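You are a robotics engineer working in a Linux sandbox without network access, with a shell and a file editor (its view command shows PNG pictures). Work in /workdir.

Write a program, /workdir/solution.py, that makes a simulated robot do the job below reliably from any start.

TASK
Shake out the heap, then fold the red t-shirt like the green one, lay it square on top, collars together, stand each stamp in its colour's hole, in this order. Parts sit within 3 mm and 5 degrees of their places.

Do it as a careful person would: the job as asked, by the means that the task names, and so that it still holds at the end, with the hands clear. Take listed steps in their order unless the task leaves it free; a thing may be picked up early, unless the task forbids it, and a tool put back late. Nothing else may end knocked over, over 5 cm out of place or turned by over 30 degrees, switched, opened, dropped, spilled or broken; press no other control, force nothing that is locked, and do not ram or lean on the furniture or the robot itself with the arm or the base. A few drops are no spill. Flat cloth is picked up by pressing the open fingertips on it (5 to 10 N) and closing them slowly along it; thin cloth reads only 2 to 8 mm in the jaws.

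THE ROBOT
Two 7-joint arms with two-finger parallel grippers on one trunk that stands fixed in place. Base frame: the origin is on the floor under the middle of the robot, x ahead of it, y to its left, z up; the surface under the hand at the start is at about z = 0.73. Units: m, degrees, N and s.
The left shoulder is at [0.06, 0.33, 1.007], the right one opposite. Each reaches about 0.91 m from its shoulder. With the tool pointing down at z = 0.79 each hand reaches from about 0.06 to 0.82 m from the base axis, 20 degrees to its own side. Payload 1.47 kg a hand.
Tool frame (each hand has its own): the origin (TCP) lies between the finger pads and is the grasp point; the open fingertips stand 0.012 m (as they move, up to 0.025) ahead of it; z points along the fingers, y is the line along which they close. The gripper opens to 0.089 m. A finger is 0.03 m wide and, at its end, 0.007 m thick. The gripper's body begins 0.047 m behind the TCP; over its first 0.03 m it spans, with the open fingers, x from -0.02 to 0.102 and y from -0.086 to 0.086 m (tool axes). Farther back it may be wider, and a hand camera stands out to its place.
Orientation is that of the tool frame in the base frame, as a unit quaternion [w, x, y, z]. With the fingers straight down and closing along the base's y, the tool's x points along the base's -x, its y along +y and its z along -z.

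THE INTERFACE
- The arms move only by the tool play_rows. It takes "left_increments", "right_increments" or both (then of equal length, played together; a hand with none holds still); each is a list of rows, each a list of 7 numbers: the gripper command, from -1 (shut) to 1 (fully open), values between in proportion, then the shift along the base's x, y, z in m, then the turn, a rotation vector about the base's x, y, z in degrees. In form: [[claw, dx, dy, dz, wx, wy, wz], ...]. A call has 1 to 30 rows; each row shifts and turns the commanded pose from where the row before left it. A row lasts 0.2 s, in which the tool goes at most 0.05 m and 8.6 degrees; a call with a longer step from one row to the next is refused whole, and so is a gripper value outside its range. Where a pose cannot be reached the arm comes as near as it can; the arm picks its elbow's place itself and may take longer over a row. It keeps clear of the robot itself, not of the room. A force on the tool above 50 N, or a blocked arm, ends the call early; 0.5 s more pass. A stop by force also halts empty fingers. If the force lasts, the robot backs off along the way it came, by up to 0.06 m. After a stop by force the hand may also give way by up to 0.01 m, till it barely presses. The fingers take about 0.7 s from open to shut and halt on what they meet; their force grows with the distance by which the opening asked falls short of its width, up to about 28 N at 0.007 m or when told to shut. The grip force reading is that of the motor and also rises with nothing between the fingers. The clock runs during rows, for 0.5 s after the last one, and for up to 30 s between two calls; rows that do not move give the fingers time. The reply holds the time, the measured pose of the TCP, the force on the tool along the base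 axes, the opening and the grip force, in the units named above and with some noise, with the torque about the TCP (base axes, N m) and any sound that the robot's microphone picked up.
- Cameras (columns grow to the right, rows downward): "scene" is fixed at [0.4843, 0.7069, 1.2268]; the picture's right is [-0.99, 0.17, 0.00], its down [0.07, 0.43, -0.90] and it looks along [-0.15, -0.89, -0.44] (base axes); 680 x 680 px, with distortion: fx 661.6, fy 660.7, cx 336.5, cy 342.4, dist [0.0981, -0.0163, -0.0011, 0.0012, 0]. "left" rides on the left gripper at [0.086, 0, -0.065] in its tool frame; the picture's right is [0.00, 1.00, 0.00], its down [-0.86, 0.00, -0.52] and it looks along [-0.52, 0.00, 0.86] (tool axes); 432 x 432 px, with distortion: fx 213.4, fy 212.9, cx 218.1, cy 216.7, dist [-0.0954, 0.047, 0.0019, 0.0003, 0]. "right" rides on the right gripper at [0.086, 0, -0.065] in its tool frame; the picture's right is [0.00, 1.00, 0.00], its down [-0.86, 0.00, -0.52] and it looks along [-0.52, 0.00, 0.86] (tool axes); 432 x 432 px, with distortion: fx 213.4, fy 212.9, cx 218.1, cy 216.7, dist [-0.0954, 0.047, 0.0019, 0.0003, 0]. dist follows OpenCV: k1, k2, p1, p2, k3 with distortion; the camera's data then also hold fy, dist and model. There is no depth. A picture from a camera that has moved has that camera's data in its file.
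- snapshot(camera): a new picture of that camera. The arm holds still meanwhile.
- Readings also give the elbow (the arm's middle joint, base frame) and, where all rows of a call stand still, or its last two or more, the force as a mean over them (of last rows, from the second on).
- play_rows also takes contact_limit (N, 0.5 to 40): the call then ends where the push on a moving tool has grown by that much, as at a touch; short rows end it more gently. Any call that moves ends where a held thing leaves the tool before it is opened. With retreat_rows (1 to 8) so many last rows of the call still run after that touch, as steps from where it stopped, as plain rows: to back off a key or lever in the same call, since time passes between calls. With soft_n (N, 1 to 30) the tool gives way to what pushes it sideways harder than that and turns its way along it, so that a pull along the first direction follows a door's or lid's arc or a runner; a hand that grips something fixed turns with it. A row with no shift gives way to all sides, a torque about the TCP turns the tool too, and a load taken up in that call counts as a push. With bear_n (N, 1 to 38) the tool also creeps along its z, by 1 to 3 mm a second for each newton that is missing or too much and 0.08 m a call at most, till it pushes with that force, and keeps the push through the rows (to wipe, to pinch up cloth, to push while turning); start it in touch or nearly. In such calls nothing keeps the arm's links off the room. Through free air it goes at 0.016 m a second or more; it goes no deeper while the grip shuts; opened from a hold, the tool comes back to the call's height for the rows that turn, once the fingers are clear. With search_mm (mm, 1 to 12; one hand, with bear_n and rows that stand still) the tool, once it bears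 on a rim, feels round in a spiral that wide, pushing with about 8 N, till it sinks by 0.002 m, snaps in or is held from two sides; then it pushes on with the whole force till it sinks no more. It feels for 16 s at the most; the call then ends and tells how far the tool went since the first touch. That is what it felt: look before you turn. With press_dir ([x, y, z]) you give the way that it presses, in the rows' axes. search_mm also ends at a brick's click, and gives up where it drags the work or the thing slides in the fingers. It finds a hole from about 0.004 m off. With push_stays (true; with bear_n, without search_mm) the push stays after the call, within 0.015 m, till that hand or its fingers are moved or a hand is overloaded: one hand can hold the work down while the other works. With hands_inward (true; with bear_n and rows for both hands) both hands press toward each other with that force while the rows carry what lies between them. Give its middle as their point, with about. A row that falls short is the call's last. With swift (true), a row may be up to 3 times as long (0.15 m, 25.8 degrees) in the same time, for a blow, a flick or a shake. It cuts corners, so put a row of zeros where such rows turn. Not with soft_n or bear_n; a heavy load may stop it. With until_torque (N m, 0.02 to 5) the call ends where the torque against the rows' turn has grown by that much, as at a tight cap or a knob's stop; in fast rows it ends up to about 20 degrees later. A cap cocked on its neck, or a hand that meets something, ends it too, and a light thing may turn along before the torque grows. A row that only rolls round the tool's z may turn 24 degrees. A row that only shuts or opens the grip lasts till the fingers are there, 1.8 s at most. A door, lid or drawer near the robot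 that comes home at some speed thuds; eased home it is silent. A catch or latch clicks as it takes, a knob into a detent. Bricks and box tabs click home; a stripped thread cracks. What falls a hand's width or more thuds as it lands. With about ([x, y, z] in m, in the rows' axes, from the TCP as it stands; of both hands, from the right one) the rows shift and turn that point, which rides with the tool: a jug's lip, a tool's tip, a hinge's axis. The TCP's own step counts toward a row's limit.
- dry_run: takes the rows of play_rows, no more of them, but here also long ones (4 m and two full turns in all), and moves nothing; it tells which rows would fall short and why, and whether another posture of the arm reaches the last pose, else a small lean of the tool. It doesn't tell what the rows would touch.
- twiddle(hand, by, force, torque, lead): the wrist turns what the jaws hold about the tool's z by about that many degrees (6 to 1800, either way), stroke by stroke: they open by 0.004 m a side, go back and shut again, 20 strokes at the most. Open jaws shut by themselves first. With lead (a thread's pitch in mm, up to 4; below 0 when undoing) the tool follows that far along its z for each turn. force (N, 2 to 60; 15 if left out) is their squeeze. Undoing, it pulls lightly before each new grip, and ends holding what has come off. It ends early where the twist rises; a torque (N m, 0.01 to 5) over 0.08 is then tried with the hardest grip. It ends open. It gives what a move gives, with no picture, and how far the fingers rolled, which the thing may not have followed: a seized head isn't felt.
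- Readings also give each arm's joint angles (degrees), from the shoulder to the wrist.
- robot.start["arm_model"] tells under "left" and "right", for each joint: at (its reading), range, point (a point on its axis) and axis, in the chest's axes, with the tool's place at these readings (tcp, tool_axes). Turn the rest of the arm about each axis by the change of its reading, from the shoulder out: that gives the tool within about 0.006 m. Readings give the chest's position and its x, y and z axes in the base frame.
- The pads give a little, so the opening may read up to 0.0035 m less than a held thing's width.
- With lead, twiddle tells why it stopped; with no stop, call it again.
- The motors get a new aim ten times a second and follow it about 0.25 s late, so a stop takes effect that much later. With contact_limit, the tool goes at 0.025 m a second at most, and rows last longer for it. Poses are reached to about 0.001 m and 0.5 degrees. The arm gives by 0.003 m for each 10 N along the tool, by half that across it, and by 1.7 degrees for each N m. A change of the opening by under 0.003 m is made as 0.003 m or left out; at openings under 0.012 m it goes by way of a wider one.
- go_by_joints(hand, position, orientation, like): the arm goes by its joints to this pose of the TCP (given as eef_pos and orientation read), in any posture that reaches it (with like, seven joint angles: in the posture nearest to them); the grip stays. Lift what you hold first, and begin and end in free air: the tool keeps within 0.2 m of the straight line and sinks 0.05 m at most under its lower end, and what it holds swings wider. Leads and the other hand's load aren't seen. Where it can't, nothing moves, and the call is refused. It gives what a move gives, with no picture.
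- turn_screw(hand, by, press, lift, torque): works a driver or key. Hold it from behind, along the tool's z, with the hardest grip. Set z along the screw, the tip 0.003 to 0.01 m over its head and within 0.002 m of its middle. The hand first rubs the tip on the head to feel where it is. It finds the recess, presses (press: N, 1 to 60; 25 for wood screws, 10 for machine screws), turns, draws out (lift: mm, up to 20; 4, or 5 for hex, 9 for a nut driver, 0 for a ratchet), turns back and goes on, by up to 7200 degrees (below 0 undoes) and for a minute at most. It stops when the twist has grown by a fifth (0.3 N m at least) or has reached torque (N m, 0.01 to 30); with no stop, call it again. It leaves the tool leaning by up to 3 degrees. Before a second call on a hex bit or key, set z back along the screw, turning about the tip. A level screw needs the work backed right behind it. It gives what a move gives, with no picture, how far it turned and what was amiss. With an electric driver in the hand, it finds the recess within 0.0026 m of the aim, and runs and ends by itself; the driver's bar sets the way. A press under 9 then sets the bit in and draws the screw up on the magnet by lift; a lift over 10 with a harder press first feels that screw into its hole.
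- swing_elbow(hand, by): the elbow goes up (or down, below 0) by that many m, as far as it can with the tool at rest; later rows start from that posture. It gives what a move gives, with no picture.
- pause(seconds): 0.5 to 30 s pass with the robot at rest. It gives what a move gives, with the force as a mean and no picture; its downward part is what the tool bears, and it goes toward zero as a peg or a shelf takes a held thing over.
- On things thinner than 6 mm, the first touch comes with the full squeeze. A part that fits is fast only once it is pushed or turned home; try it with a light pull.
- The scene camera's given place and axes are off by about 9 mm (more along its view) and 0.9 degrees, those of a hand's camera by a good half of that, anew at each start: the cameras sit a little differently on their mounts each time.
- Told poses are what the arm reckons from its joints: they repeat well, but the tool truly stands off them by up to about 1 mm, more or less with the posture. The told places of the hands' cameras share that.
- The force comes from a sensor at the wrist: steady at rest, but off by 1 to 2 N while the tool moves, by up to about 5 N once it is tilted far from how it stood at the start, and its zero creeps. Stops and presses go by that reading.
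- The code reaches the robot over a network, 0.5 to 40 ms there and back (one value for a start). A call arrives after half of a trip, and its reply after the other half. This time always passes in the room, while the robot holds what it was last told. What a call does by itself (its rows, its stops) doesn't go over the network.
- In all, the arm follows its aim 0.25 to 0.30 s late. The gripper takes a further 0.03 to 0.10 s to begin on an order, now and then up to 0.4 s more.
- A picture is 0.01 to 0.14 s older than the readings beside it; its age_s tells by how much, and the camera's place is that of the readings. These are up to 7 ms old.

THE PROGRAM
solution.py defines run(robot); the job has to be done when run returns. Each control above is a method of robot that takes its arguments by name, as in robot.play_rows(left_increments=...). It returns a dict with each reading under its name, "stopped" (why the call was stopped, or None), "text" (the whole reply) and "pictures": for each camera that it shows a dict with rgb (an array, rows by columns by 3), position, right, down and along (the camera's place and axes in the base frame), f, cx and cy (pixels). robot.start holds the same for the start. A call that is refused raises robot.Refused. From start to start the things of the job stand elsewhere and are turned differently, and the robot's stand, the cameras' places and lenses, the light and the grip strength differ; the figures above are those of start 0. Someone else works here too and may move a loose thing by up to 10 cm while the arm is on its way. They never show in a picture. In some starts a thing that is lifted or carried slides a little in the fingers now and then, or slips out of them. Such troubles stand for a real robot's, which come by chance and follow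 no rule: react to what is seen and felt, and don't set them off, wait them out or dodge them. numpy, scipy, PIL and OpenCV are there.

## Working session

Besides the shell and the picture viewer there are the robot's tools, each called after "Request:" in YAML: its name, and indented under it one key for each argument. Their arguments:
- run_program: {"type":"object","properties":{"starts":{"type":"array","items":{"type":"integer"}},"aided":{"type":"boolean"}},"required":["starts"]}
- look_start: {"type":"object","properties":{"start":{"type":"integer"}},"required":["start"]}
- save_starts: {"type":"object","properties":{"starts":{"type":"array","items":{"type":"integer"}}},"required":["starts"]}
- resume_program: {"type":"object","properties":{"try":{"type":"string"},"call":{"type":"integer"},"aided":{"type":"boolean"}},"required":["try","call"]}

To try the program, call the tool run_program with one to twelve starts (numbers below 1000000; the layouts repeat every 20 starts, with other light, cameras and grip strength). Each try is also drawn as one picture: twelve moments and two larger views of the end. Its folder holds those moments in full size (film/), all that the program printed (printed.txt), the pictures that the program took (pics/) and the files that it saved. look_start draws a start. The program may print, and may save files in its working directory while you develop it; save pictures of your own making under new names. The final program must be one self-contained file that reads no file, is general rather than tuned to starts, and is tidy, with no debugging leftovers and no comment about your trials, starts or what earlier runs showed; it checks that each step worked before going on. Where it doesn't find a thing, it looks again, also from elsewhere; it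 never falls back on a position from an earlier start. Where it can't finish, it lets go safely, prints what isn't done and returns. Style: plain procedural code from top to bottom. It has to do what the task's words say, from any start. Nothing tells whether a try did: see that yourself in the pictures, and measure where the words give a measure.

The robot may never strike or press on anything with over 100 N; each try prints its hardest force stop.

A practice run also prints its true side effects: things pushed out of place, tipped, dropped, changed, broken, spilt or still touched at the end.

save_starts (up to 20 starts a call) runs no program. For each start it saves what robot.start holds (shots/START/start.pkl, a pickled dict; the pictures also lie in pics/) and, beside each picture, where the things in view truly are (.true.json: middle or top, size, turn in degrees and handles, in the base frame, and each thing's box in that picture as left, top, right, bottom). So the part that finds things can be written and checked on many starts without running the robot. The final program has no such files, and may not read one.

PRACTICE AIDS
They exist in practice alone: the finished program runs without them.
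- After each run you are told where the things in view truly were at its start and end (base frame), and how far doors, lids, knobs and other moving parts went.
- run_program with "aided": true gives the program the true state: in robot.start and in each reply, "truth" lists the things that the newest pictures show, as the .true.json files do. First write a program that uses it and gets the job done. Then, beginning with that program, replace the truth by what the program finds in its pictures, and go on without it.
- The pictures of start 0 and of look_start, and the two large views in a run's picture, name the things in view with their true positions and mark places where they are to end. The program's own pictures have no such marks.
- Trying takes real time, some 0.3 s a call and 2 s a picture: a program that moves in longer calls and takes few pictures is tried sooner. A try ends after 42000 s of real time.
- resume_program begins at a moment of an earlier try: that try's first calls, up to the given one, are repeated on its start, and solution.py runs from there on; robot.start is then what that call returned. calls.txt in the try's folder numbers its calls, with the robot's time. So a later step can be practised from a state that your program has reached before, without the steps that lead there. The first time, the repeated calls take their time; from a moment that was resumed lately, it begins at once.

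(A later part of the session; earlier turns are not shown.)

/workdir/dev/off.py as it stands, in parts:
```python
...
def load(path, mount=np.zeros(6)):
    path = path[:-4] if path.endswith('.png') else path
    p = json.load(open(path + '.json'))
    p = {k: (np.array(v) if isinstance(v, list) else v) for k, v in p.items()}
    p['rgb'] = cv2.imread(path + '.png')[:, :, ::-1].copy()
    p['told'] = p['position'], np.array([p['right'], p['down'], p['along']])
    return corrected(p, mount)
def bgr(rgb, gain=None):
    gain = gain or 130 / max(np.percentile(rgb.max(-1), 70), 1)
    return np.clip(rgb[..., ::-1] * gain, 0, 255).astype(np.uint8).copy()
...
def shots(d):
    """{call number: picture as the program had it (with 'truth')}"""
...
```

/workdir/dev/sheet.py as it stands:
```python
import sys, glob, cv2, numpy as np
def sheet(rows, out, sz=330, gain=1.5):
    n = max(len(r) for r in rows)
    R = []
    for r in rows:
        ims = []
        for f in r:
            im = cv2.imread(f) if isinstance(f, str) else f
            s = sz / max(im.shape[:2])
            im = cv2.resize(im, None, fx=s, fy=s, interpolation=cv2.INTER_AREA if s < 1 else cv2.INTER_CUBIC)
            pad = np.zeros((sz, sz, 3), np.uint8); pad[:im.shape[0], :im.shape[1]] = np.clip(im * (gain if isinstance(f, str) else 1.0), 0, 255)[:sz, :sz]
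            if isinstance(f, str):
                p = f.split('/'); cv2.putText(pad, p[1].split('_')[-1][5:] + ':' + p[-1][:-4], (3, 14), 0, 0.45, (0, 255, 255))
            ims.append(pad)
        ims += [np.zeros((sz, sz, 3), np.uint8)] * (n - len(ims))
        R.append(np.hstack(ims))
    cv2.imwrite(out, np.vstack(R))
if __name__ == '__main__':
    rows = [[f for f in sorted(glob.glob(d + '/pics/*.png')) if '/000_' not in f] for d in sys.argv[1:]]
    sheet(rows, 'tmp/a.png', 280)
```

```bash
cd /workdir && cat src/e_cloth.py
```

```text
# ---------------------------------------------------------------- handling cloth
#
# A hold is (place, closing direction, route). A route's rows are (x, y, height, turn): where the
# fingertips go after the pinch, how high over the table, and how far the hand has turned by then.

PINCH = 0.040
P = dict(opening=0.036, fold_hold=0.5, fold_line=0.085, arc=0.8, sweep=0.025, drop=0.010, top_in=0.012, top_across=0.068, top_closing=0, attempts=13, slack=16, tilts=(0, 14, 28))


def fingertips_at(xy, height, yaw, lean, width):
    cos, sin = heading(length(lean))
    return at(xy - 0.024 * sin * unit(lean), TABLE + height + 0.024 * cos + 0.012 * sin, yaw, lean, width)


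def cloth_way(hand, hold, yaw, tilt, bed):
    """The states of one hand: at home, over the cloth, on it, shut on it, and along its route."""
    place, _, route = hold
    ahead = heading(yaw)
    lean = ahead * np.clip(1.3 * reach_lean(hand, place, TABLE + 0.08) @ ahead - tilt, -35, 35)
    states = [fingertips_at(place, height, yaw, lean, width)
              for height, width in ((0.09, P['opening']), (0.025, P['opening']), (bed, P['opening']), (bed + 0.002, 0), (bed + 0.012, 0))]
    for *xy, height, turn in route:
        lean = reach_lean(hand, xy, TABLE + height + 0.024)
        states.append(fingertips_at(np.array(xy), height, yaw + turn, lean - tilt * heading(yaw + turn), 0))
    return from_home(hand, *states)


def cloth_plan(options, bed=0.001, slack=45, tilts=(0,)):
    """Of several options, each {hand: hold}, the plan that suits the arms best; or None."""
    plans = []
    for holds in options:
        ways, costs = {h: [] for h in holds}, {h: [] for h in holds}
        for h, hold in holds.items():
            for off in np.linspace(-slack, slack, 5):
                for yaw in (hold[1] + off - 90, hold[1] + off + 90):
                    for tilt in tilts:
                        ways[h].append(cloth_way(h, hold, yaw, tilt, bed))
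                        costs[h].append(3e-4 * abs(off) + 4e-4 * length(ways[h][-1][2, 4:6]))
        room, plan = best_plan(ways, costs)
        note('option', room, state['worth'], {h: (w[3], j.round()) for h, (w, j) in plan.items()})
        if room > -0.01:
            plans.append((state['worth'], plan, holds))
    return max(plans, key=lambda entry: entry[0], default=(0, None, None))[1:]


def legs(plan, part, shifts=None):
    """The legs of `go` for a slice of a plan's states."""
    ways = {h: way[part] + (shifts[h] if shifts else 0) for h, (way, _) in plan.items()}
    return [dict(zip(ways, states)) for states in zip(*ways.values())]


def holding(hand):
    return state['aim'][hand][6] < 0.001 < reading(hand, 'width')


def pinch(shirt, plan, holds):
    """Pinches the cloth as planned, if it still lies as it was seen; tells whether all hands hold it."""
    if not plan or not begin_plan(plan) or not go(*legs(plan, slice(1, 2)), {'rows': 2}):
        return False
    for hand, (place, _, _) in holds.items():
        places = place + grid((-0.03, -0.03), (0.031, 0.031), 0.005)
        expected = length(places[..., None, :] - shirt['cloth']).min(-1) < CELL
        differ = np.mean(shows(snapshot(hand), places, TABLE + 0.004, 'red') != expected)
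        note('differ', hand, differ)
        if differ > 0.3:
            return False
    near, low, shut, raised = legs(plan, slice(2, 6))
    return go(near, dict(low, rows=2), {}, dict(shut, rows=2), {'rows': 2}, raised) and all(holding(h) for h in plan)


def let_go(onward):
    """Opens the hands, strokes the pinched edge over in each one's direction and leaves."""
    sweeps = {h: at(state['aim'][h][:2] + P['sweep'] * unit(way)) for h, way in onward.items()}
    go({h: at(width=0.028) for h in onward}, {'rows': 2}, sweeps)
    go_home(*onward)


def give_up_hold():
    """After a failed move: lays down on the free part of the table whatever is still held."""
    held = [h for h in HANDS if holding(h)][:1]
    others = [h for h in HANDS if h not in held]
    go({h: at(width=0.04) for h in others}, {'rows': 2})
    go_home(*others)
    for hand in held:
        if state['aim'][hand][2] > TABLE + 0.2 or state['aim'][hand][1] < strip_middle()[1] + 0.04:
            free = state['shirt place'] = work_pose()[:2] - 0.08
            for xy, z in ((state['aim'][hand][:2], 1.25), (free, 1.25), (free, TABLE + 0.08)):
                go({hand: at(xy, z, None, reach_lean(hand, xy, z))})
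        go({hand: at(width=0.04)}, {'rows': 2})
        go_home(hand)


def shake(hands, direction):
    middles = {h: state['aim'][h][:2] for h in hands}
    strokes = [dict({h: at(middles[h] + side * np.array(direction)) for h in hands}, step=0.14) for side in (0.05, -0.05, 0.05, -0.05, 0)]
    return go(*strokes, swift=True)


def handle(shirt, options, hang=0, stretch=0.0, shaken=None, **planning):
    """Pinches the shirt and takes it along the best of the options' routes; tells whether that went well.

    With `hang`, so many rows of the route come after the shirt is stretched and shaken.
    """
    plan, holds = cloth_plan(options, **planning)
    done = pinch(shirt, plan, holds) and go(*legs(plan, slice(6, -hang or None)))
    if done and stretch:
        go(dict({h: at(state['aim'][h][:2] + side * stretch * heading(work_pose()[2])) for h, side in zip(HANDS, (1, -1))}, step=0.005), contact_limit=2.5)
        note('stretched', length(state['aim']['left'][:2] - state['aim']['right'][:2]))
    if done and hang:
        shifts = {h: np.r_[(state['aim'][h] - way[-hang - 1])[:2], np.zeros(5)] for h, (way, _) in plan.items()}
        done = all(holding(h) for h in plan) and (shaken is None or shake(plan, shaken)) and go(*legs(plan, slice(-hang, None), shifts))
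    if not done or not all(holding(h) for h in plan):
        give_up_hold()
        return False
    let_go({h: route[-1][:2] - route[-2][:2] for h, (_, _, route) in holds.items()})
    return True


# ---------------------------------------------------------------- spreading the shirt

def inward(shirt, tip):
    """The direction in which the cloth lies from a place on its rim."""
    return unit(shirt['cloth'][length(shirt['cloth'] - tip) < 0.035].mean(0) - tip)


def edge_hold(shirt, tip, route, depth=0.013):
    """A hold on the rim, whose route is given for the rim's place."""
    way_in = inward(shirt, tip)
    route = np.array(route, float)
    route[:, :2] += depth * heading(angle(way_in) + route[:, 3])
    return tip + depth * way_in, angle(way_in), route


def farthest(shirt, place):
    return shirt['rim'][np.argmax(length(shirt['rim'] - place))]


def nearest(shirt, place):
    return shirt['rim'][np.argmin(length(shirt['rim'] - place))]


def rope_end():
    return work_pose()[:2] + (-0.05, 0.32)


def shake_into_rope(shirt, tips):
    """Shakes the shirt by one of some places on its rim and lays it down as a long rope."""
    start, end = rope_end() - (0.04, 0.53), rope_end()
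    state['shirt place'] = end - (0, 0.21)
    holds = [edge_hold(shirt, tip, [(*(2 * tip + start) / 3, 0.2, 0), (*start, 0.52, 0), (*(end - (0, 0.05)), 0.05, 0), (*end, 0.02, 0)]) for tip in tips]
    return handle(shirt, [{'left': hold} for hold in holds], hang=2, shaken=(0, 1), bed=0.003, slack=60)


def hang_and_lay(shirt, pairs, drop, stretch, runs, aside=0.0, flip=None):
    """Lifts the shirt by a pair of places (left, right), stretches and shakes it, and draws it out on the table.

    `runs` are the possible spans along the work area's first axis; `flip` asks to turn the shirt over, or not to.
    """
    work, options = work_pose(), []
    for left, right in pairs:
        middle, half, line = (left + right) / 2, length(left - right) / 2, angle(left - right)
        turn, trailing = wrap(work[2] - line), local((*middle, line), shirt['cloth'].mean(0))[0]
        for first, last in runs:
            if abs(turn) > 130 or flip not in (None, trailing * (last - first) > 0):
                continue
            start, low, end = placed(work, [(first, aside), (last - 0.07 * np.sign(last - first), aside), (last, aside)])
            stations = [(middle + (start - middle) * share, 0.06 + (drop - 0.06) * share, turn * share) for share in np.linspace(0, 1, 5)]
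            stations += [(low, 0.05, turn), (end, P['drop'], turn)]
            routes = [[(*(centre + side * half * heading(line + by)), height, by) for centre, height, by in stations] for side in (1, -1)]
            options.append({h: edge_hold(shirt, tip, route) for h, tip, route in zip(HANDS, (left, right), routes)})
    state['shirt place'] = work[:2]
    return handle(shirt, options, hang=2, stretch=stretch, shaken=heading(work[2] - 90), bed=0.002)


def side_tips(shirt, pose, side):
    """The hem's corner, the shoulder's end and the sleeve's tip on one side, as they lie."""
    rim = local(pose, shirt['rim']) * (side, 1)
    hem = np.argmax(rim @ (1, -1) - 0.5 * length(rim - HEM))
    cuff = np.argmax(rim @ (1, 0.3) - 0.2 * length(rim - CUFF))
    return shirt['rim'][hem], nearest(shirt, placed(pose, SHOULDER * (side, 1))), shirt['rim'][cuff]


def draw_aside(shirt, pose, side):
    """Draws the shirt over the table by one cuff and its hem, which frees the other sleeve."""
    work = work_pose()
    hem, _, cuff = side_tips(shirt, pose, side)
    ahead = local(work, placed(pose, CHEST))[0]
    way = side * np.clip(side * ahead + 0.02, 0.05, 0.2)
    goal = np.r_[placed(work, (ahead - way, CHEST[1])), work[2] + 180]
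    turn, holds = wrap(goal[2] - pose[2]), {}
    for hand, tip, point in zip(HANDS, (hem, cuff), (HEM, CUFF)):
        before, end = placed(goal, point * (side, 1) - [(0.5 * way, 0), (0, 0)])
        holds[hand] = edge_hold(shirt, tip, [(*before, 0.025, turn), (*end, P['drop'], turn)])
    state['shirt place'] = placed(goal, CHEST)
    return handle(shirt, [holds], slack=60)


def apex_and_end(shirt):
    """For a shirt that was laid by two far corners: the corner that trailed, and the nearer of the two."""
    rim = shirt['rim']
    ends = [rim[np.argmax(local(work_pose(), rim) @ (0.5, side))] for side in (1, -1)]
    apex = rim[np.argmin(rim @ heading(angle(ends[0] - ends[1]) - 90))]
    return apex, min(ends, key=lambda end: abs(length(end - apex) - 0.3))


def both_ways(a, b):
    return [(a, b), (b, a)]


def spread_shirt():
    """Shakes the shirt out till it lies flat and face down in the work area; gives it and its pose, or None."""
    history = ['']
    runs = [(-0.27, 0.26), (0.25, -0.26)]
    for attempt in range(P['attempts']):
        shirt = see_shirt()
        if shirt is None:
            return None
        pose = fit_pattern(shirt)
        area, face_up = len(shirt['cloth']) * CELL ** 2, len(shirt['print']) > 300
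        skew, ahead = abs(wrap(pose[2] - work_pose()[2] + 180)), local(work_pose(), placed(pose, CHEST))[0]
        misfit, hem_gap, shoulder_gap = ({side: gap(shirt, pose, points * (side, 1)) for side in (1, -1)} for points in (along(HALF), HEM, SHOULDER))
        cuffs = [side for side in (1, -1) if (side * local(pose, shirt['rim'])[:, 0]).max() > 0.205 and hem_gap[side] < 0.035]
        draws = [side for side in cuffs if side * ahead > -0.035 and history[-2:] != ['draw'] * 2 and (history[-1] != 'draw' or len(cuffs) == 2)]
        note('SHIRT', attempt, history[-1], 'area', area, 'print', len(shirt['print']), pose, 'misfit', *misfit.values(), 'hem', *hem_gap.values(), 'shoulder', *shoulder_gap.values(), 'cuffs', cuffs, 'ahead', ahead)
        laid_out = area > 0.1 and not face_up and skew < 30
        best = min((1, -1), key=lambda side: max(hem_gap[side], shoulder_gap[side]) + 0.15 * misfit[side])
        if laid_out and area > 0.12 and skew < 15 and abs(ahead) < 0.07 and max(misfit.values()) < 0.024 + 0.0015 * attempt:
            return shirt, pose
        if laid_out and draws:
            step, done = 'draw', draw_aside(shirt, pose, max(draws, key=lambda side: side * ahead + misfit[side]))
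        elif area > 0.09 and skew < 115 and max(hem_gap[best], shoulder_gap[best]) < 0.04 and history[-3:] != ['side'] * 3:
            step, done = 'side', hang_and_lay(shirt, [side_tips(shirt, pose, best)[:2]], 0.40, 0.012, runs, flip=face_up)
        elif area > 0.09 and max(hem_gap.values()) < 0.06 and history[-1] != 'hem':
            step, done = 'hem', hang_and_lay(shirt, both_ways(*(side_tips(shirt, pose, side)[0] for side in (1, -1))), 0.44, 0.025, runs, flip=face_up)
        elif history[-1] == 'diagonal' and area > 0.045:
            step, done = 'corner', hang_and_lay(shirt, both_ways(*apex_and_end(shirt)), 0.46, 0.04, runs[:1])
        elif history[-2:] == ['rope'] * 2:
            tip = farthest(shirt, rope_end())
            step, done = 'diagonal', hang_and_lay(shirt, [(farthest(shirt, tip), tip)], 0.33, 0.04, [(-0.23, 0.12)], aside=0.04)
        elif history[-1] == 'rope':
            step, done = 'rope', shake_into_rope(shirt, [farthest(shirt, rope_end())])
        else:
            tip = farthest(shirt, shirt['cloth'].mean(0))
            step, done = 'rope', shake_into_rope(shirt, [tip, farthest(shirt, tip)])
        note('STEP', step, done)
        history.append(step if done else step + ' failed')
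    return None


# ---------------------------------------------------------------- folding

def fold_side(shirt, pose, side):
    """Folds one side, with its sleeve, over onto the back."""
    holds = []
    top = SHOULDER + P['fold_hold'] * (CUFF - SHOULDER)
    for point, way_in in ((HEM + (0, 0.017), (-1, 0)), (top, (-0.59, -0.81) if P['fold_hold'] < 0.9 else (-1, -0.1))):
        way_in = unit(placed(pose, np.multiply(way_in, (side, 1))) - pose[:2])
        place = nearest(shirt, placed(pose, point * (side, 1))) + 0.011 * way_in
        across, up = local(pose, place) * (side, 1)
        radius = across - P['fold_line']
        route = [(*placed(pose, (side * (P['fold_line'] + (radius - 0.012) * cos), up)), P['drop'] + 0.006 + P['arc'] * (radius - 0.02) * sin, 0)
                 for cos, sin in heading(np.array([40, 75, 110, 145, 180]))]
        holds.append((place, angle(way_in), np.array(route)))
    return handle(shirt, [dict(zip(HANDS, holds))], slack=30)


def lay_on_pile(shirt, pose, pile):
    """Lifts the narrow shirt by its shoulders, lays its lower half on the pile and folds the rest over it."""
    turn = wrap(pile[2] + 180 - pose[2])
    rim = local(pose, shirt['rim'])
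    upper = rim[(rim[:, 1] > 0.26) & (rim[:, 1] < 0.37), 0]
    centre = (upper.min() + upper.max()) / 2
    holds = {}
    for hand, side in zip(HANDS, (1, -1)):
        across = side * P['top_across']
        up = rim[np.abs(rim[:, 0] - centre - across) < 0.008, 1].max() - P['top_in']
        if P['top_closing']:
            across = side * (np.ptp(upper) / 2 - 0.012)
        place = placed(pose, (centre + across, up))
        middle, over = placed(pose, (centre, up)), placed(pile, (0, 0.10))
        free = np.array([over[0], max(middle[1], strip_middle()[1] + 0.12)])
        route = [(*(middle + (free - middle) * share + across * heading(pose[2] - 90 + turn * by)), height, turn * by)
                 for share, by, height in ((0.1, 0, 0.15), (0.4, 0.3, 0.32), (0.7, 0.65, 0.42), (1, 1, 0.45))]
        route += [(*placed(pile, (-across, ahead)), height, turn)
                  for ahead, height in ((0.10, 0.44), (0.10, 0.42), (0.10, 0.42), (0.03, 0.36), (-0.09, 0.225), (-0.03, 0.19), (0.04, 0.12), (0.075, 0.055))]
        holds[hand] = place, pose[2] - side * P['top_closing'], np.array(route)
    return handle(shirt, [holds], bed=0.004, slack=P["slack"], tilts=P["tilts"])


def fold_shirt():
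    """Spreads the shirt, folds it and lays it on the green one; tells whether it lies there neatly."""
    spread = spread_shirt()
    if spread is None:
        return False
    shirt, pose = spread
    for side in (1, -1):
        done = fold_side(shirt, pose, side)
        shirt = see_shirt()
        note('FOLDED', side, done, box_of(shirt, pose[2]))
    pile = see_pile('green')
    note('PILE', pile)
    done = lay_on_pile(shirt, pose, pile[0])
    note('LAID', done, see_pile('red'))
    return done
```

```bash
cd /workdir && cat src/f_stamps.py; cat dev/off.py dev/srep.py dev/ids.py
```

```text
# ---------------------------------------------------------------- stamps

def standing_stamp(picture, colour, around, span, foot=TABLE):
    """Where a stamp of this colour stands near a place: its foot and its knob cover the same disc."""
    step = span / 150
    places = grid(np.array(around) - span, np.array(around) + span, step)
    both = shows(picture, places, foot + 0.005, colour) & shows(picture, places, foot + STAMP_HEIGHT - 0.003, colour)
    for patch in patches(both):
        points = places[patch]
        if len(points) > 10:
            radii = 2 * np.sqrt(np.linalg.eigvalsh(np.cov(points.T)))
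            if 0.5 * STAMP_RADIUS < radii[0] and radii[1] < 1.3 * STAMP_RADIUS:
                return points.mean(0)
    return None


def find_stamps(colours):
    """The places of the stamps that stand on the table."""
    found = {}
    beside = beside_tray()
    for shift in ((0, 0), (0.05, 0.12), (0.1, -0.05), (-0.1, 0.25)):
        picture = look('right', beside + shift, TABLE, 0.42)
        for colour in colours if picture else ():
            place = standing_stamp(picture, colour, beside + shift, 0.28)
            if place is not None:
                found.setdefault(colour, place)
        if len(found) == len(colours):
            break
    return found


def stamp_plan(place, hole, others):
    """Takes a stamp so that the fingers pass its neighbours and close across the row of holes."""
    row = angle(state['rings']['red'] - state['rings']['purple'])
    ways, costs = [], []
    for yaw in range(0, 360, 15):
        axes = np.array([heading(yaw), heading(yaw + 90)])
        gaps = [length(np.maximum(np.abs(axes @ (other - place)) - [0.017, 0.036], 0)) - STAMP_RADIUS for other in others]
        for tilt in (0, -12, 12, -24, 24):
            for end in (row, row + 180):
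                end = yaw + wrap(end - yaw)
                ways.append(from_home('right', at(place, TABLE + 0.13, yaw, tilt * heading(yaw), 0.044), at(z=TABLE + 0.052),
                                      at(z=TABLE + 0.13), at(hole, None, end, tilt * heading(end)), at(z=TABLE + 0.056)))
                costs.append(3 * max(0.012 - min(gaps + [1]), 0) + 2e-4 * abs(tilt) + 2e-5 * abs(end - yaw))
    return best_plan({'right': ways}, {'right': costs})


def stand_stamp(colour, places):
    """Carries one stamp to its hole; tells whether it went in."""
    place, hole = places[colour], state['rings'][colour]
    room, plan = stamp_plan(place, hole, [p for c, p in places.items() if c != colour])
    note('stamp', colour, place, room, plan['right'][0][1], plan['right'][1].round())
    if room < -0.015 or not begin_plan(plan):
        return False
    above, low, _, over, seated = plan['right'][0][1:]
    go({'right': above}, {'right': at(z=TABLE + 0.10)}, {'rows': 2})
    seen = standing_stamp(snapshot('right'), colour, place, 0.04)
    note('close look', seen)
    if seen is None or length(seen - place) > 0.008:
        return False
    if not go({'right': at(seen)}, {'right': at(z=low[2]), 'step': 0.02}, contact_limit=6):
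        return False
    go({'right': at(width=0.0)})
    if not 0.015 < reading('right', 'width') < 0.026:
        go({'right': at(width=0.044)})
        return False
    if not go({'right': at(z=above[2]), 'step': 0.03}, {'right': at(hole, None, over[3], over[4:6]), 'step': 0.035}, {'rows': 2}):
        return False
    seen = ring_near(snapshot('right'), hole)
    note('hole', hole, seen)
    if seen is None:
        seen = hole
    go({'right': at(seen)}, {'right': at(z=seated[2] + 0.026)})
    snapshot('right')
    go({'right': at(z=seated[2] - 0.003), 'step': 0.005}, contact_limit=3)
    note('depth', reading('right', 'eef_pos')[2] - seated[2])
    if reading('right', 'eef_pos')[2] > seated[2] + 0.004:
        call('play_rows', right_increments=[[-1, 0, 0, 0, 0, 0, 0]] * 3, bear_n=8, search_mm=6, press_dir=[0, 0, -1])
        state['aim']['right'] = measured('right', state['aim']['right'])
        note('depth', reading('right', 'eef_pos')[2] - seated[2])
    go({'right': at(width=0.04)}, {'right': at(z=above[2])}, {'rows': 2})
    seen = standing_stamp(snapshot('right'), colour, hole, 0.04, TABLE + 0.004)
    return True


def stand_stamps():
    places = find_stamps(COLOURS)
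    note('stamps', places)
    for colour in COLOURS[::-1]:
        for _ in range(2):
            if colour in places:
                done = stand_stamp(colour, places)
                go_home('right')
                if done:
                    del places[colour]
                    break
                places = find_stamps(list(places))


"""Offline access to the program's functions and to saved pictures."""
import sys, glob, json, pickle, os
sys.path.insert(0, '/workdir/dev')
import numpy as np, cv2
np.set_printoptions(precision=4, suppress=True, linewidth=220)
def note(*a, **k): pass
for _f in sorted(glob.glob('/workdir/src/*.py')):
    exec(compile(open(_f).read(), _f, 'exec'))
from sheet import sheet
def load(path, mount=np.zeros(6)):
    path = path[:-4] if path.endswith('.png') else path
    p = json.load(open(path + '.json'))
    p = {k: (np.array(v) if isinstance(v, list) else v) for k, v in p.items()}
    p['rgb'] = cv2.imread(path + '.png')[:, :, ::-1].copy()
    p['told'] = p['position'], np.array([p['right'], p['down'], p['along']])
    return corrected(p, mount)
def bgr(rgb, gain=None):
    gain = gain or 130 / max(np.percentile(rgb.max(-1), 70), 1)
    return np.clip(rgb[..., ::-1] * gain, 0, 255).astype(np.uint8).copy()
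def calls(d):
    f = open(d + '/calls.pkl', 'rb'); out = []
    while True:
        try: out.append(pickle.load(f))
        except EOFError: return out
def shots(d):
    """{call number: picture as the program had it (with 'truth')}"""
    cs = calls(d); files = [f for f in sorted(glob.glob(d + '/pics/*.png')) if '/000_' not in f]
    out = {}
    snaps = [(i + 1, c) for i, c in enumerate(cs) if c[0] == 'snapshot']
    for (n, c), f in zip(snaps, files):
        cam = c[1]['camera']; st = c[3]
        p = load(f, st['mount'].get(cam, np.zeros(6))); p['white'] = (st['white'] or {}).get(cam); p['cam'] = cam
        p['truth'] = {t['name']: t for t in c[2].get('truth', [])}; p['rings'] = st['rings']
        out[n] = p
    return out
def use_model(k):
    st = pickle.load(open(f'/workdir/shots/{k % 20}/start.pkl', 'rb'))
    state.update(reply=st, model=st['arm_model'], chest=np.array(st['chest position']), wall=-0.48 - 0.2 * (k % 20 == 13))
    state['aim'] = {h: measured(h, at(yaw=0, width=WIDE)) for h in HANDS}
    return st
import sys,re; sys.path.insert(0,'/workdir/dev')
from off import *
for d in sys.argv[1:]:
    cs=calls(d); T={}
    for c in cs:
        for t in c[2].get('truth',[]): T[t['name']]=t
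    tray=T['gift tray']; a=tray['yaw']+90
    err=[]
    for k,c in enumerate(COLOURS):
        hole=np.array(tray['centre'][:2])+heading(a)*(2.5-k)*0.046+heading(a+90)*0.117
        t=T[c+' peg stamp']; err.append('%d/%d'%(1000*length(t['centre'][:2]-hole),t['tilt']))
    txt=open(d+'/log.txt').read()
    print(d[5:],*err,'tray',tray['centre'][:2],tray['yaw'],'searches',sum('search_mm' in c[1] for c in cs),'wall',re.findall(r'\* wall (\S+)',txt),'leant',re.findall(r'up to (\d+) N',txt),'reach',txt.count('out of reach'),'left',txt.count('left the'),'CRASH' if 'CRASH' in txt else '','REFUSED' if 'REFUSED' in txt else '')
IDS = {0: [0.3886, 0.0458, 1.0585, 0.3454, -0.3074, 0.9993], 1: [0.389, 0.043, 1.0975, 0.3915, -0.2467, 1.0209], 2: [0.3879, 0.0538, 1.0764, 0.3965, -0.3292, 1.0828], 3: [0.3856, 0.0679, 1.095, 0.4252, -0.3401, 1.0687], 4: [0.4532, 0.0911, 1.0097, 0.4329, -0.3128, 1.0463], 5: [0.3885, 0.0482, 1.0696, 0.3614, -0.3307, 1.0962], 6: [0.3895, 0.0411, 1.0727, 0.4519, -0.364, 1.0583], 7: [0.4598, 0.0507, 1.0012, 0.3957, -0.2399, 1.0878], 8: [0.4965, 0.0817, 0.989, 0.4352, -0.3103, 1.0589], 9: [0.4596, 0.0535, 1.0159, 0.4474, -0.4115, 1.0535], 10: [0.4573, 0.0714, 1.0444, 0.3926, -0.2449, 1.0711], 11: [0.3881, 0.0495, 1.0962, 0.4063, -0.3463, 1.0261], 12: [0.3902, 0.0356, 1.0975, 0.4439, -0.3675, 0.9922], 13: [0.4546, -0.0864, 1.0095, 0.3798, -0.5429, 1.0961], 14: [0.462, 0.0205, 1.097, 0.411, -0.3662, 1.0807], 15: [0.4436, 0.1321, 1.015, 0.4038, -0.2278, 1.0848], 16: [0.4513, 0.1027, 1.0211, 0.4144, -0.3021, 1.0583], 17: [0.4627, 0.0111, 1.0053, 0.3567, -0.3656, 1.0957], 18: [0.3899, 0.0323, 1.0977, 0.3737, -0.2731, 1.0704], 19: [0.3848, 0.0726, 1.0887, 0.377, -0.2687, 1.0864]}
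def which(robot):
    v = np.array(list(robot.start['left_eef_pos']) + list(robot.start['right_eef_pos']))
    return min(IDS, key=lambda k: np.linalg.norm(v - IDS[k]))
```

```bash
cd /workdir && ls runs; python3 dev/srep.py runs/009*; cat dev/sheet.py dev/kfake.py; python3 - <<'E'
import json
print(json.dumps(json.load(open('shots/0/pics/000_scene.true.json')))[:3500])
E
```

```text
002_start1
003_start0
004_start0
004_start1
004_start11
004_start3
004_start5
005_start0
005_start1
005_start11
005_start13
005_start15
005_start16
005_start17
005_start2
005_start3
005_start4
005_start5
005_start6
006_start13
006_start33
007_start0
007_start1
007_start2
007_start3
007_start4
007_start5
008_start13
008_start15
008_start9
009_start0
009_start1
009_start10
009_start13
009_start15
009_start2
009_start4
009_start5
009_start6
009_start7
009_start8
009_start9
009_start0 2/0 2/0 1/0 265/0 373/0 1/0 tray [0.366, -0.242] -90.0 searches 1 wall ['-0.4815'] leant ['27'] reach 0 left 0  
009_start1 1/0 0/0 1/0 1/0 420/0 1/0 tray [0.368, -0.246] -90.0 searches 1 wall ['-0.4847'] leant [] reach 0 left 0  
009_start10 1/0 2/0 0/0 2/0 0/0 0/0 tray [0.366, -0.245] -89.0 searches 1 wall ['-0.4858'] leant [] reach 0 left 0  
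009_start13 19/90 0/0 1/0 0/0 306/0 0/0 tray [0.356, -0.443] -90.0 searches 3 wall ['-0.6817'] leant [] reach 0 left 0  
009_start15 1/0 1/0 1/0 0/0 0/0 2/0 tray [0.372, -0.249] -90.0 searches 2 wall ['-0.4856'] leant [] reach 0 left 0  
009_start2 2/0 1/0 1/0 1/0 355/0 1/0 tray [0.363, -0.249] -90.0 searches 2 wall ['-0.4857'] leant [] reach 0 left 0  
009_start4 1/0 1/0 1/0 0/0 338/0 0/0 tray [0.364, -0.244] -89.0 searches 2 wall ['-0.4836'] leant [] reach 0 left 0  
009_start5 8/0 0/0 1/0 1/0 1/0 1/0 tray [0.369, -0.238] -89.0 searches 2 wall ['-0.4847'] leant [] reach 0 left 0  
009_start6 1/0 0/0 0/0 1/0 330/0 1/0 tray [0.367, -0.244] -90.0 searches 0 wall ['-0.483'] leant [] reach 0 left 0  
009_start7 1/0 1/0 1/0 1/0 320/0 1/0 tray [0.368, -0.245] -90.0 searches 0 wall ['-0.4846'] leant [] reach 0 left 0  
009_start8 170/90 1/0 318/90 0/0 301/0 1/0 tray [0.362, -0.25] -89.0 searches 1 wall ['-0.4859'] leant ['78', '34'] reach 0 left 1  
009_start9 1/0 5/16 0/0 268/0 1/0 1/0 tray [0.359, -0.248] -89.0 searches 2 wall ['-0.4848'] leant [] reach 0 left 0  
import sys, glob, cv2, numpy as np
def sheet(rows, out, sz=330, gain=1.5):
    n = max(len(r) for r in rows)
    R = []
    for r in rows:
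        ims = []
        for f in r:
            im = cv2.imread(f) if isinstance(f, str) else f
            s = sz / max(im.shape[:2])
            im = cv2.resize(im, None, fx=s, fy=s, interpolation=cv2.INTER_AREA if s < 1 else cv2.INTER_CUBIC)
            pad = np.zeros((sz, sz, 3), np.uint8); pad[:im.shape[0], :im.shape[1]] = np.clip(im * (gain if isinstance(f, str) else 1.0), 0, 255)[:sz, :sz]
            if isinstance(f, str):
                p = f.split('/'); cv2.putText(pad, p[1].split('_')[-1][5:] + ':' + p[-1][:-4], (3, 14), 0, 0.45, (0, 255, 255))
            ims.append(pad)
        ims += [np.zeros((sz, sz, 3), np.uint8)] * (n - len(ims))
        R.append(np.hstack(ims))
    cv2.imwrite(out, np.vstack(R))
if __name__ == '__main__':
    rows = [[f for f in sorted(glob.glob(d + '/pics/*.png')) if '/000_' not in f] for d in sys.argv[1:]]
    sheet(rows, 'tmp/a.png', 280)
"""Kinematic stand-in robot on top of the program's own arm model (no pictures of its own)."""
import copy
from off import *
class Refused(Exception): pass
class KFake:
    Refused = Refused
    def __init__(s, k):
        s.start = pickle.load(open(f'/workdir/shots/{k}/start.pkl', 'rb'))
        s.r = {a: copy.deepcopy(b) for a, b in s.start.items() if a not in ('pictures', 'arm_model')}
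        state.update(model=s.start['arm_model'], chest=np.array(s.start['chest position']))
        s.q = {h: np.array(s.r[h + '_joint angles'])[None] for h in HANDS}
        s.p = {h: np.array(s.r[h + '_eef_pos'], float) for h in HANDS}
        s.R = {h: Rotation.from_quat(np.roll(s.r[h + '_orientation'], -1)) for h in HANDS}
        s.w = {h: WIDE for h in HANDS}
        s.worst = []
    def state_of(s, h):
        axes = s.R[h].as_matrix()
        lean = unit(axes[:2, 2]) * np.degrees(np.arccos(np.clip(-axes[2, 2], -1, 1)))
        level = Rotation.from_rotvec([-lean[1], lean[0], 0], degrees=True).apply(axes[:, 0])
        return np.array([[*s.p[h], angle(-level), *lean, 0]])
    def reply(s, text='', stopped=None):
        r = s.r = dict(s.r, text=text, stopped=stopped)
        for h in HANDS:
            r[h + '_eef_pos'] = s.p[h].tolist(); r[h + '_orientation'] = np.roll(s.R[h].as_quat(), 1).tolist()
            r[h + '_joint angles'] = s.q[h][0].tolist(); r[h + '_width'] = s.width(h)
        return r
    def width(s, h): return max(s.w[h], 0.004)
    def row(s, kw): pass
    def play_rows(s, left_increments=None, right_increments=None, swift=False, **kw):
        rows = {h: r for h, r in zip(HANDS, (left_increments, right_increments)) if r}
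        n = len(next(iter(rows.values()))); assert 1 <= n <= 30 and all(len(r) == n for r in rows.values())
        for i in range(n):
            for h in rows:
                row = np.array(rows[h][i]); f = 3 if swift else 1
                assert length(row[1:4]) <= 0.05 * f and length(row[4:]) <= 8.6 * f and -1 <= row[0] <= 1, row
                s.p[h] = s.p[h] + row[1:4]; s.R[h] = Rotation.from_rotvec(row[4:], degrees=True) * s.R[h]; s.w[h] = (row[0] + 1) * WIDE / 2
                for _ in range(2): s.q[h] = step_toward(h, s.q[h], s.state_of(h))
            b = {h: arm_balls(h, s.q[h]) for h in HANDS}
            apart = (length(b['left'][0][0][:, None] - b['right'][0][0]) - BALL_RADII - BALL_RADII[:, None]).min()
            s.worst.append((b['left'][1][0], b['right'][1][0], apart, max(length(b[h][0][0, -1] - s.p[h]) for h in HANDS)))
            if min(s.worst[-1][:3]) < -0.02 or s.worst[-1][3] > 0.01:
                f = sys._getframe(); names = []
                while f: names.append(f.f_code.co_name); f = f.f_back
                if names[3:6] != getattr(s, 'told', None): print('   !!', np.round(s.worst[-1], 3), names[3:6], s.p['left'], s.p['right'], s.q['left'].round(), s.q['right'].round())
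                s.told = names[3:6]
            s.r['t'] += 0.2
            stop = s.row(dict(kw, swift=swift))
            if stop: return s.reply('', stop)
        s.r['t'] += 0.5
        return s.reply()
    def go_by_joints(s, hand, position, orientation, like):
        s.p[hand] = np.array(position); s.R[hand] = Rotation.from_quat(np.roll(orientation, -1)); s.q[hand] = np.array(like)[None]
        s.r['t'] += 3
        return s.reply()
    def pause(s, seconds): return s.reply()
    def camera(s, h):
        p = dict(s.start['pictures'][h]); R = s.R[h].as_matrix()
        a = np.radians(31.2)
        p.update(position=s.p[h] + R @ CAMERA, right=R[:, 1], down=R @ [-np.cos(a), 0, -np.sin(a)], along=R @ [-np.sin(a), 0, np.cos(a)])
        return p
    def snapshot(s, camera): return dict(pictures={camera: s.camera(camera)})
{"time_s": 0.0, "things": [{"name": "red t-shirt", "centre": [0.429, 0.168, 0.758], "corners": [[0.328, 0.217, 0.741], [0.348, 0.072, 0.737], [0.523, 0.135, 0.768], [0.53, 0.232, 0.742]], "top_z": 0.803, "own_corners": [[0.465, 0.223, 0.732], [0.373, 0.222, 0.732], [0.338, 0.201, 0.731], [0.52, 0.186, 0.731]], "lies_open": 0.2, "neck": [0.379, 0.08, 0.732], "box": [182, 432, 399, 583]}, {"name": "red peg stamp", "centre": [0.68, -0.219, 0.758], "size": [0.022, 0.022, 0.056], "yaw": -70.0, "tilt": 0, "foot_top_z": [0.73, 0.786], "box": [88, 331, 109, 369]}, {"name": "orange peg stamp", "centre": [0.627, -0.098, 0.758], "size": [0.022, 0.022, 0.056], "yaw": -68.0, "tilt": 0, "foot_top_z": [0.73, 0.786], "box": [116, 366, 138, 408]}, {"name": "yellow peg stamp", "centre": [0.665, -0.285, 0.758], "size": [0.022, 0.022, 0.056], "yaw": -101.0, "tilt": 0, "foot_top_z": [0.73, 0.786], "box": [105, 313, 124, 348]}, {"name": "green peg stamp", "centre": [0.601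, -0.187, 0.758], "size": [0.022, 0.022, 0.056], "yaw": -107.0, "tilt": 0, "foot_top_z": [0.73, 0.786], "box": [142, 337, 161, 374]}, {"name": "blue peg stamp", "centre": [0.586, -0.362, 0.758], "size": [0.022, 0.022, 0.056], "yaw": -116.0, "tilt": 0, "foot_top_z": [0.73, 0.786], "box": [160, 292, 177, 325]}, {"name": "purple peg stamp", "centre": [0.552, -0.259, 0.758], "size": [0.022, 0.022, 0.056], "yaw": -94.0, "tilt": 0, "foot_top_z": [0.73, 0.786], "box": [178, 315, 195, 350]}, {"name": "folded green t-shirt", "centre": [0.367, -0.268, 0.744], "size": [0.189, 0.229, 0.021], "yaw": -91.0, "tilt": 0, "foot_top_z": [0.734, 0.755], "box": [234, 303, 372, 361]}, {"name": "gift tray", "centre": [0.367, -0.245, 0.742], "size": [0.29, 0.29, 0.024], "yaw": -90.0, "tilt": 0, "foot_top_z": [0.73, 0.754], "box": [212, 292, 413, 397]}]}
```

View /workdir/start0/pics/000_scene.png

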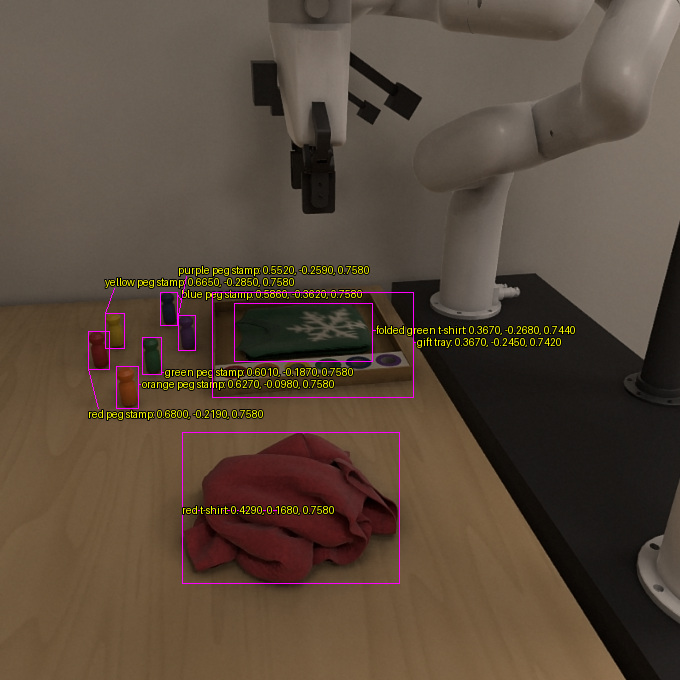

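```bash
cd /workdir && cat > tmp/s1.py <<'E'
import sys; sys.path.insert(0,'dev')
from off import *
rows=[]
for d in ['runs/009_start0','runs/009_start1','runs/009_start8','runs/009_start13']:
    S=shots(d); ks=sorted(S)
    print(d,[(k,np.round(S[k]['place'],2).tolist()) for k in ks][12:22])
    rows.append([bgr(S[k]['rgb']) for k in ks[12:17]])
sheet(rows,'tmp/a.png',400)
E
python3 tmp/s1.py; sed -n 60,130p runs/009_start1/log.txt | cut -c1-220
```

```text
runs/009_start0 [(53, [0.61, -0.25, 1.15]), (57, [0.61, -0.19, 0.9]), (61, [0.34, -0.12, 0.93]), (63, [0.34, -0.12, 0.88]), (66, [0.34, -0.12, 0.93]), (70, [0.66, -0.4, 0.9]), (74, [0.6, -0.25, 1.15]), (78, [0.66, -0.4, 0.9]), (82, [0.6, -0.25, 1.15]), (86, [0.68, -0.2, 0.9])]
runs/009_start1 [(53, [0.6, -0.26, 1.14]), (57, [0.65, -0.14, 1.14]), (61, [0.63, -0.22, 0.89]), (65, [0.33, -0.13, 0.92]), (67, [0.33, -0.13, 0.87]), (70, [0.33, -0.13, 0.92]), (74, [0.76, -0.33, 0.87]), (78, [0.6, -0.26, 1.14]), (82, [0.65, -0.14, 1.14]), (86, [0.76, -0.33, 0.87])]
runs/009_start8 [(53, [0.62, -0.26, 1.16]), (57, [0.66, -0.23, 0.88]), (61, [0.36, -0.13, 0.91]), (63, [0.37, -0.13, 0.86]), (66, [0.37, -0.13, 0.91]), (70, [0.65, -0.28, 1.02]), (74, [0.62, -0.26, 1.16]), (78, [0.64, -0.28, 1.02]), (82, [0.62, -0.26, 1.16]), (86, [0.77, -0.23, 0.9])]
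runs/009_start13 [(53, [0.6, -0.46, 1.15]), (57, [0.68, -0.53, 0.85]), (61, [0.35, -0.33, 0.88]), (63, [0.35, -0.33, 0.84]), (66, [0.35, -0.33, 0.88]), (70, [0.65, -0.49, 0.85]), (74, [0.6, -0.46, 1.15]), (78, [0.65, -0.49, 0.85]), (82, [0.6, -0.46, 1.15]), (86, [0.76, -0.43, 0.87])]
  * calibrate left 30 [ 0.0008 -0.0029 -0.0035  0.0153  0.0003  0.0022] 0.1694 [ 0.4811 -0.1289] [ 0.2516 -0.1285]
  * look right [ 0.6064 -0.2587] 0.0825 [  0.5407  -0.2673   1.065  187.4421  14.8736   1.9429   0.0888] [-77. -11.  76.  94.  10.  89.  -8.]
#47 go_by_joints n=0 t=104.1 dt=2.2 real=1 | r [ 0.5199 -0.2696  1.1197] w=0.0888 F=[-0.1, 0.2, 0.1] J=[-71, -8, 73, 94, 7, 88, -6]
#48 play_rows n=4 t=105.5 dt=1.4 real=1 | r [ 0.5404 -0.2668  1.0648] w=0.0888 F=[0.1, -0.3, 0.0] J=[-61, -23, 58, 116, 25, 63, -19]
#49 SNAP right
#50 play_rows n=3 t=106.8 dt=1.3 real=1 | r [ 0.5204 -0.27    1.1204] w=0.0888 F=[0.2, -0.3, 0.0] J=[-73, -8, 75, 94, 8, 88, -6]
  * wall -0.4847
  * look right [ 0.6064 -0.2587] 0.0825 [  0.5407  -0.2673   1.065  187.4421  14.8736   1.9429   0.0888] [-77. -11.  76.  94.  10.  89.  -8.]
#51 go_by_joints n=0 t=107.6 dt=0.8 real=1 | r [ 0.5203 -0.2698  1.1203] w=0.0888 F=[0.0, 0.2, 0.1] J=[-73, -8, 75, 94, 8, 89, -6]
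#52 play_rows n=4 t=108.9 dt=1.3 real=1 | r [ 0.5406 -0.267   1.0654] w=0.0888 F=[0.0, -0.3, 0.0] J=[-61, -23, 59, 116, 25, 64, -18]
#53 SNAP right
#54 play_rows n=3 t=110.2 dt=1.3 real=1 | r [ 0.5203 -0.27    1.1198] w=0.0888 F=[-0.1, 0.0, 0.2] J=[-73, -9, 74, 94, 8, 88, -7]
  * look right [ 0.6564 -0.1387] 0.0861 [  0.5934  -0.159    1.065  197.7916  14.2826   4.5833   0.0888] [-77. -11.  76.  94.  10.  89. -19.]
#55 go_by_joints n=0 t=111.7 dt=1.5 real=1 | r [ 0.5203 -0.2693  1.12  ] w=0.0888 F=[0.0, 0.3, 0.0] J=[-75, -10, 75, 94, 9, 88, -18]
#56 play_rows n=5 t=113.2 dt=1.5 real=1 | r [ 0.5933 -0.1595  1.0646] w=0.0888 F=[0.1, -0.4, 0.3] J=[-92, -15, 101, 100, 18, 62, -12]
#57 SNAP right
#58 play_rows n=4 t=114.6 dt=1.4 real=1 | r [ 0.5209 -0.2701  1.1197] w=0.0888 F=[-0.5, -0.2, 0.3] J=[-74, -9, 75, 94, 8, 88, -17]
  * stamps {'red': array([ 0.6738, -0.1359]), 'orange': array([ 0.5959, -0.1786]), 'yellow': array([ 0.6106, -0.4106]), 'blue': array([ 0.6713, -0.3275]), 'purple': array([ 0.5723, -0.2787]), 'green': array([ 0.6464, -0.
  * stamp purple [ 0.5723 -0.2787] 0.0395 [  0.5723  -0.2787   0.86   225.      -0.      -0.       0.044 ] [-88. -24.  77.  93.  23.  93. -56.]
#59 go_by_joints n=0 t=117.4 dt=2.8 real=2 | r [ 0.5197 -0.27    1.12  ] w=0.0888 F=[-0.1, 0.2, 0.1] J=[-85, -21, 77, 93, 20, 91, -54]
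#60 play_rows n=9 t=119.8 dt=2.4 real=1 | r [ 0.5717 -0.2794  0.8299] w=0.044 F=[0.0, 0.2, 0.1] J=[-118, -37, 117, 114, 41, 55, -67]
#61 SNAP right
  * close look [ 0.5722 -0.2781]
#62 play_rows n=4 t=122.5 dt=2.7 real=2 | r [ 0.5721 -0.2781  0.7821] w=0.044 F=[-0.2, 0.3, 0.1] J=[-122, -42, 122, 115, 47, 50, -70]
#63 play_rows n=1 t=123.4 dt=0.9 real=1 | r [ 0.572  -0.2781  0.7819] w=0.0216 F=[-0.1, 0.4, 0.1] J=[-122, -42, 122, 115, 47, 50, -71]
#64 play_rows n=16 t=127.2 dt=3.8 real=4 | r [ 0.2516 -0.1288  0.8606] w=0.0216 F=[-0.1, 0.2, 0.0] J=[-18, -62, 64, 158, 56, 73, 2]
#65 SNAP right
  * hole [ 0.2516 -0.1285] [ 0.2516 -0.1274]
#66 play_rows n=2 t=128.1 dt=0.9 real=1 | r [ 0.2518 -0.1278  0.8124] w=0.0216 F=[0.0, 0.2, 0.2] J=[-21, -58, 74, 161, 64, 65, 0]
#67 SNAP right
#68 play_rows n=6 t=130.6 dt=2.5 real=3 | r [ 0.2523 -0.1276  0.7857] w=0.0216 F=[-0.1, -0.1, 0.8] J=[-16, -34, 73, 163, 53, 41, 9]
   > stopped in row 6 (right hand): the force on the tool changed by as much as was asked; the commanded pose now lies on the row's line, as far along as the tool got
  * depth -0.0003
#69 play_rows n=5 t=132.4 dt=1.8 real=2 | r [ 0.2516 -0.1279  0.86  ] w=0.0395 F=[0.0, 0.3, 0.0] J=[-7, -48, 56, 160, 45, 61, 12]
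#70 SNAP right
#71 play_rows n=9 t=134.8 dt=2.4 real=2 | r [ 0.5204 -0.2693  1.1203] w=0.0885 F=[0.0, 0.6, 0.4] J=[-37, -3, 43, 94, 2, 88, 6]
  * stamp blue [ 0.6713 -0.3275] 0.0399 [  0.6713  -0.3275   0.86   180.     -12.       0.       0.044 ] [ 7. -2. -0. 94. -0. 88.  7.]
#72 go_by_joints n=0 t=137.6 dt=2.8 real=2 | r [ 0.5196 -0.2701  1.1203] w=0.0885 F=[-0.2, 0.1, 0.3] J=[3, -2, 4, 94, 0, 88, 7]
#73 play_rows n=10 t=140.2 dt=2.6 real=2 | r [ 0.671  -0.3273  0.8304] w=0.0437 F=[-0.3, 0.4, 0.2] J=[2, 46, -2, 71, 2, 75, -1]
#74 SNAP right
  * close look None
#75 play_rows n=8 t=142.5 dt=2.3 real=1 | r [ 0.519  -0.2695  1.1215] w=0.0885 F=[-0.1, 0.0, 0.1] J=[7, -2, 0, 94, 0, 88, 8]
  * look right [ 0.6064 -0.2587] 0.0398 [  0.5418  -0.2443   1.065  167.4421  14.6412  -3.2614   0.0888] [ 7. -2. -0. 94. -0. 88. 20.]
#76 go_by_joints n=0 t=143.6 dt=1.1 real=1 | r [ 0.5197 -0.2697  1.1199] w=0.0885 F=[-0.1, 0.1, 0.0] J=[7, -2, 0, 94, 0, 88, 20]
#77 play_rows n=4 t=144.9 dt=1.3 real=1 | r [ 0.5416 -0.2439  1.0652] w=0.0885 F=[0.0, -0.1, 0.0] J=[9, -9, 4, 114, -6, 61, 28]
#78 SNAP right
#79 play_rows n=3 t=146.1 dt=1.2 real=1 | r [ 0.5198 -0.2698  1.12  ] w=0.0885 F=[0.1, 0.9, 0.2] J=[7, -2, 0, 94, 0, 88, 20]
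  * look right [ 0.6564 -0.1387] 0.0406 [  0.5934  -0.159    1.065  197.7916  14.2826   4.5833   0.0888] [  7.  -2.   0.  94.  -0.  88. -10.]
#80 go_by_joints n=0 t=147.8 dt=1.7 real=1 | r [ 0.5196 -0.2693  1.1199] w=0.0885 F=[-0.1, 0.1, -0.1] J=[7, -2, 0, 94, 0, 88, -10]
#81 play_rows n=5 t=149.5 dt=1.7 real=1 | r [ 0.5936 -0.1586  1.0649] w=0.0885 F=[-0.1, -0.3, 0.0] J=[12, 4, 6, 101, 0, 60, 0]
#82 SNAP right
#83 play_rows n=4 t=150.9 dt=1.4 real=1 | r [ 0.5196 -0.2699  1.1195] w=0.0885 F=[0.0, 0.4, -0.1] J=[7, -2, 0, 94, 0, 88, -11]
  * stamp blue [ 0.6702 -0.3272] 0.0401 [  0.6702  -0.3272   0.86   180.     -12.       0.       0.044 ] [ 7. -2. -0. 94. -0. 88.  7.]
#84 go_by_joints n=0 t=153.4 dt=2.5 real=2 | r [ 0.5194 -0.2699  1.1199] w=0.0885 F=[0.0, 0.2, 0.0] J=[7, -2, 1, 94, 0, 88, 7]
#85 play_rows n=10 t=156.0 dt=2.6 real=2 | r [ 0.67   -0.3267  0.8301] w=0.0437 F=[-0.1, 0.5, 0.1] J=[1, 46, -2, 71, 1, 75, 0]
#86 SNAP right
  * close look None
#87 play_rows n=8 t=159.0 dt=3.0 real=2 | r [ 0.5213 -0.2704  1.1189] w=0.0885 F=[0.0, 0.1, 0.1] J=[6, -2, 1, 94, 0, 88, 7]
  * look right [ 0.6064 -0.2587] 0.0398 [  0.5418  -0.2443   1.065  167.4421  14.6412  -3.2614   0.0888] [ 7. -2. -0. 94. -0. 88. 20.]
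#88 go_by_joints n=0 t=160.8 dt=1.8 real=1 | r [ 0.5201 -0.2707  1.12  ] w=0.0885 F=[0.0, 0.3, 0.1] J=[6, -2, 1, 94, 0, 88, 20]
#89 play_rows n=4 t=162.2 dt=1.4 real=1 | r [ 0.5418 -0.2446  1.065 ] w=0.0885 F=[0.0, -0.3, -0.1] J=[8, -9, 4, 114, -6, 61, 27]
#90 SNAP right
#91 play_rows n=3 t=163.3 dt=1.1 real=1 | r [ 0.5197 -0.269   1.1201] w=0.0885 F=[-0.3, 0.5, -0.3] J=[6, -2, 1, 94, 0, 88, 20]
  * look right [ 0.6564 -0.1387] 0.0406 [  0.5934  -0.159    1.065  197.7916  14.2826   4.5833   0.0888] [  7.  -2.   0.  94.  -0.  88. -10.]
#92 go_by_joints n=0 t=165.0 dt=1.7 real=1 | r [ 0.5197 -0.2698  1.1201] w=0.0885 F=[0.0, 0.0, 0.1] J=[7, -2, 1, 94, 0, 88, -10]
#93 play_rows n=5 t=166.6 dt=1.6 real=1 | r [ 0.5932 -0.1585  1.0649] w=0.0885 F=[0.1, -0.2, 0.0] J=[12, 4, 6, 101, 0, 60, 0]
#94 SNAP right
#95 play_rows n=4 t=167.9 dt=1.3 real=1 | r [ 0.5198 -0.2699  1.1197] w=0.0885 F=[-0.1, 0.5, 0.1] J=[6, -2, 1, 94, 0, 88, -11]
  * stamp green [ 0.6456 -0.1817] 0.0406 [  0.6456  -0.1817   0.86   210.      -0.      -0.       0.044 ] [  7.  -2.   0.  94.  -0.  88. -23.]
#96 go_by_joints n=0 t=170.3 dt=2.4 real=1 | r [ 0.5197 -0.2701  1.12  ] w=0.0885 F=[0.0, 0.1, 0.1] J=[7, -2, 1, 94, 0, 88, -23]
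#97 play_rows n=10 t=172.9 dt=2.6 real=2 | r [ 0.6453 -0.1815  0.8301] w=0.0437 F=[-0.1, 0.2, 0.1] J=[11, 34, 4, 93, -2, 53, -14]
```

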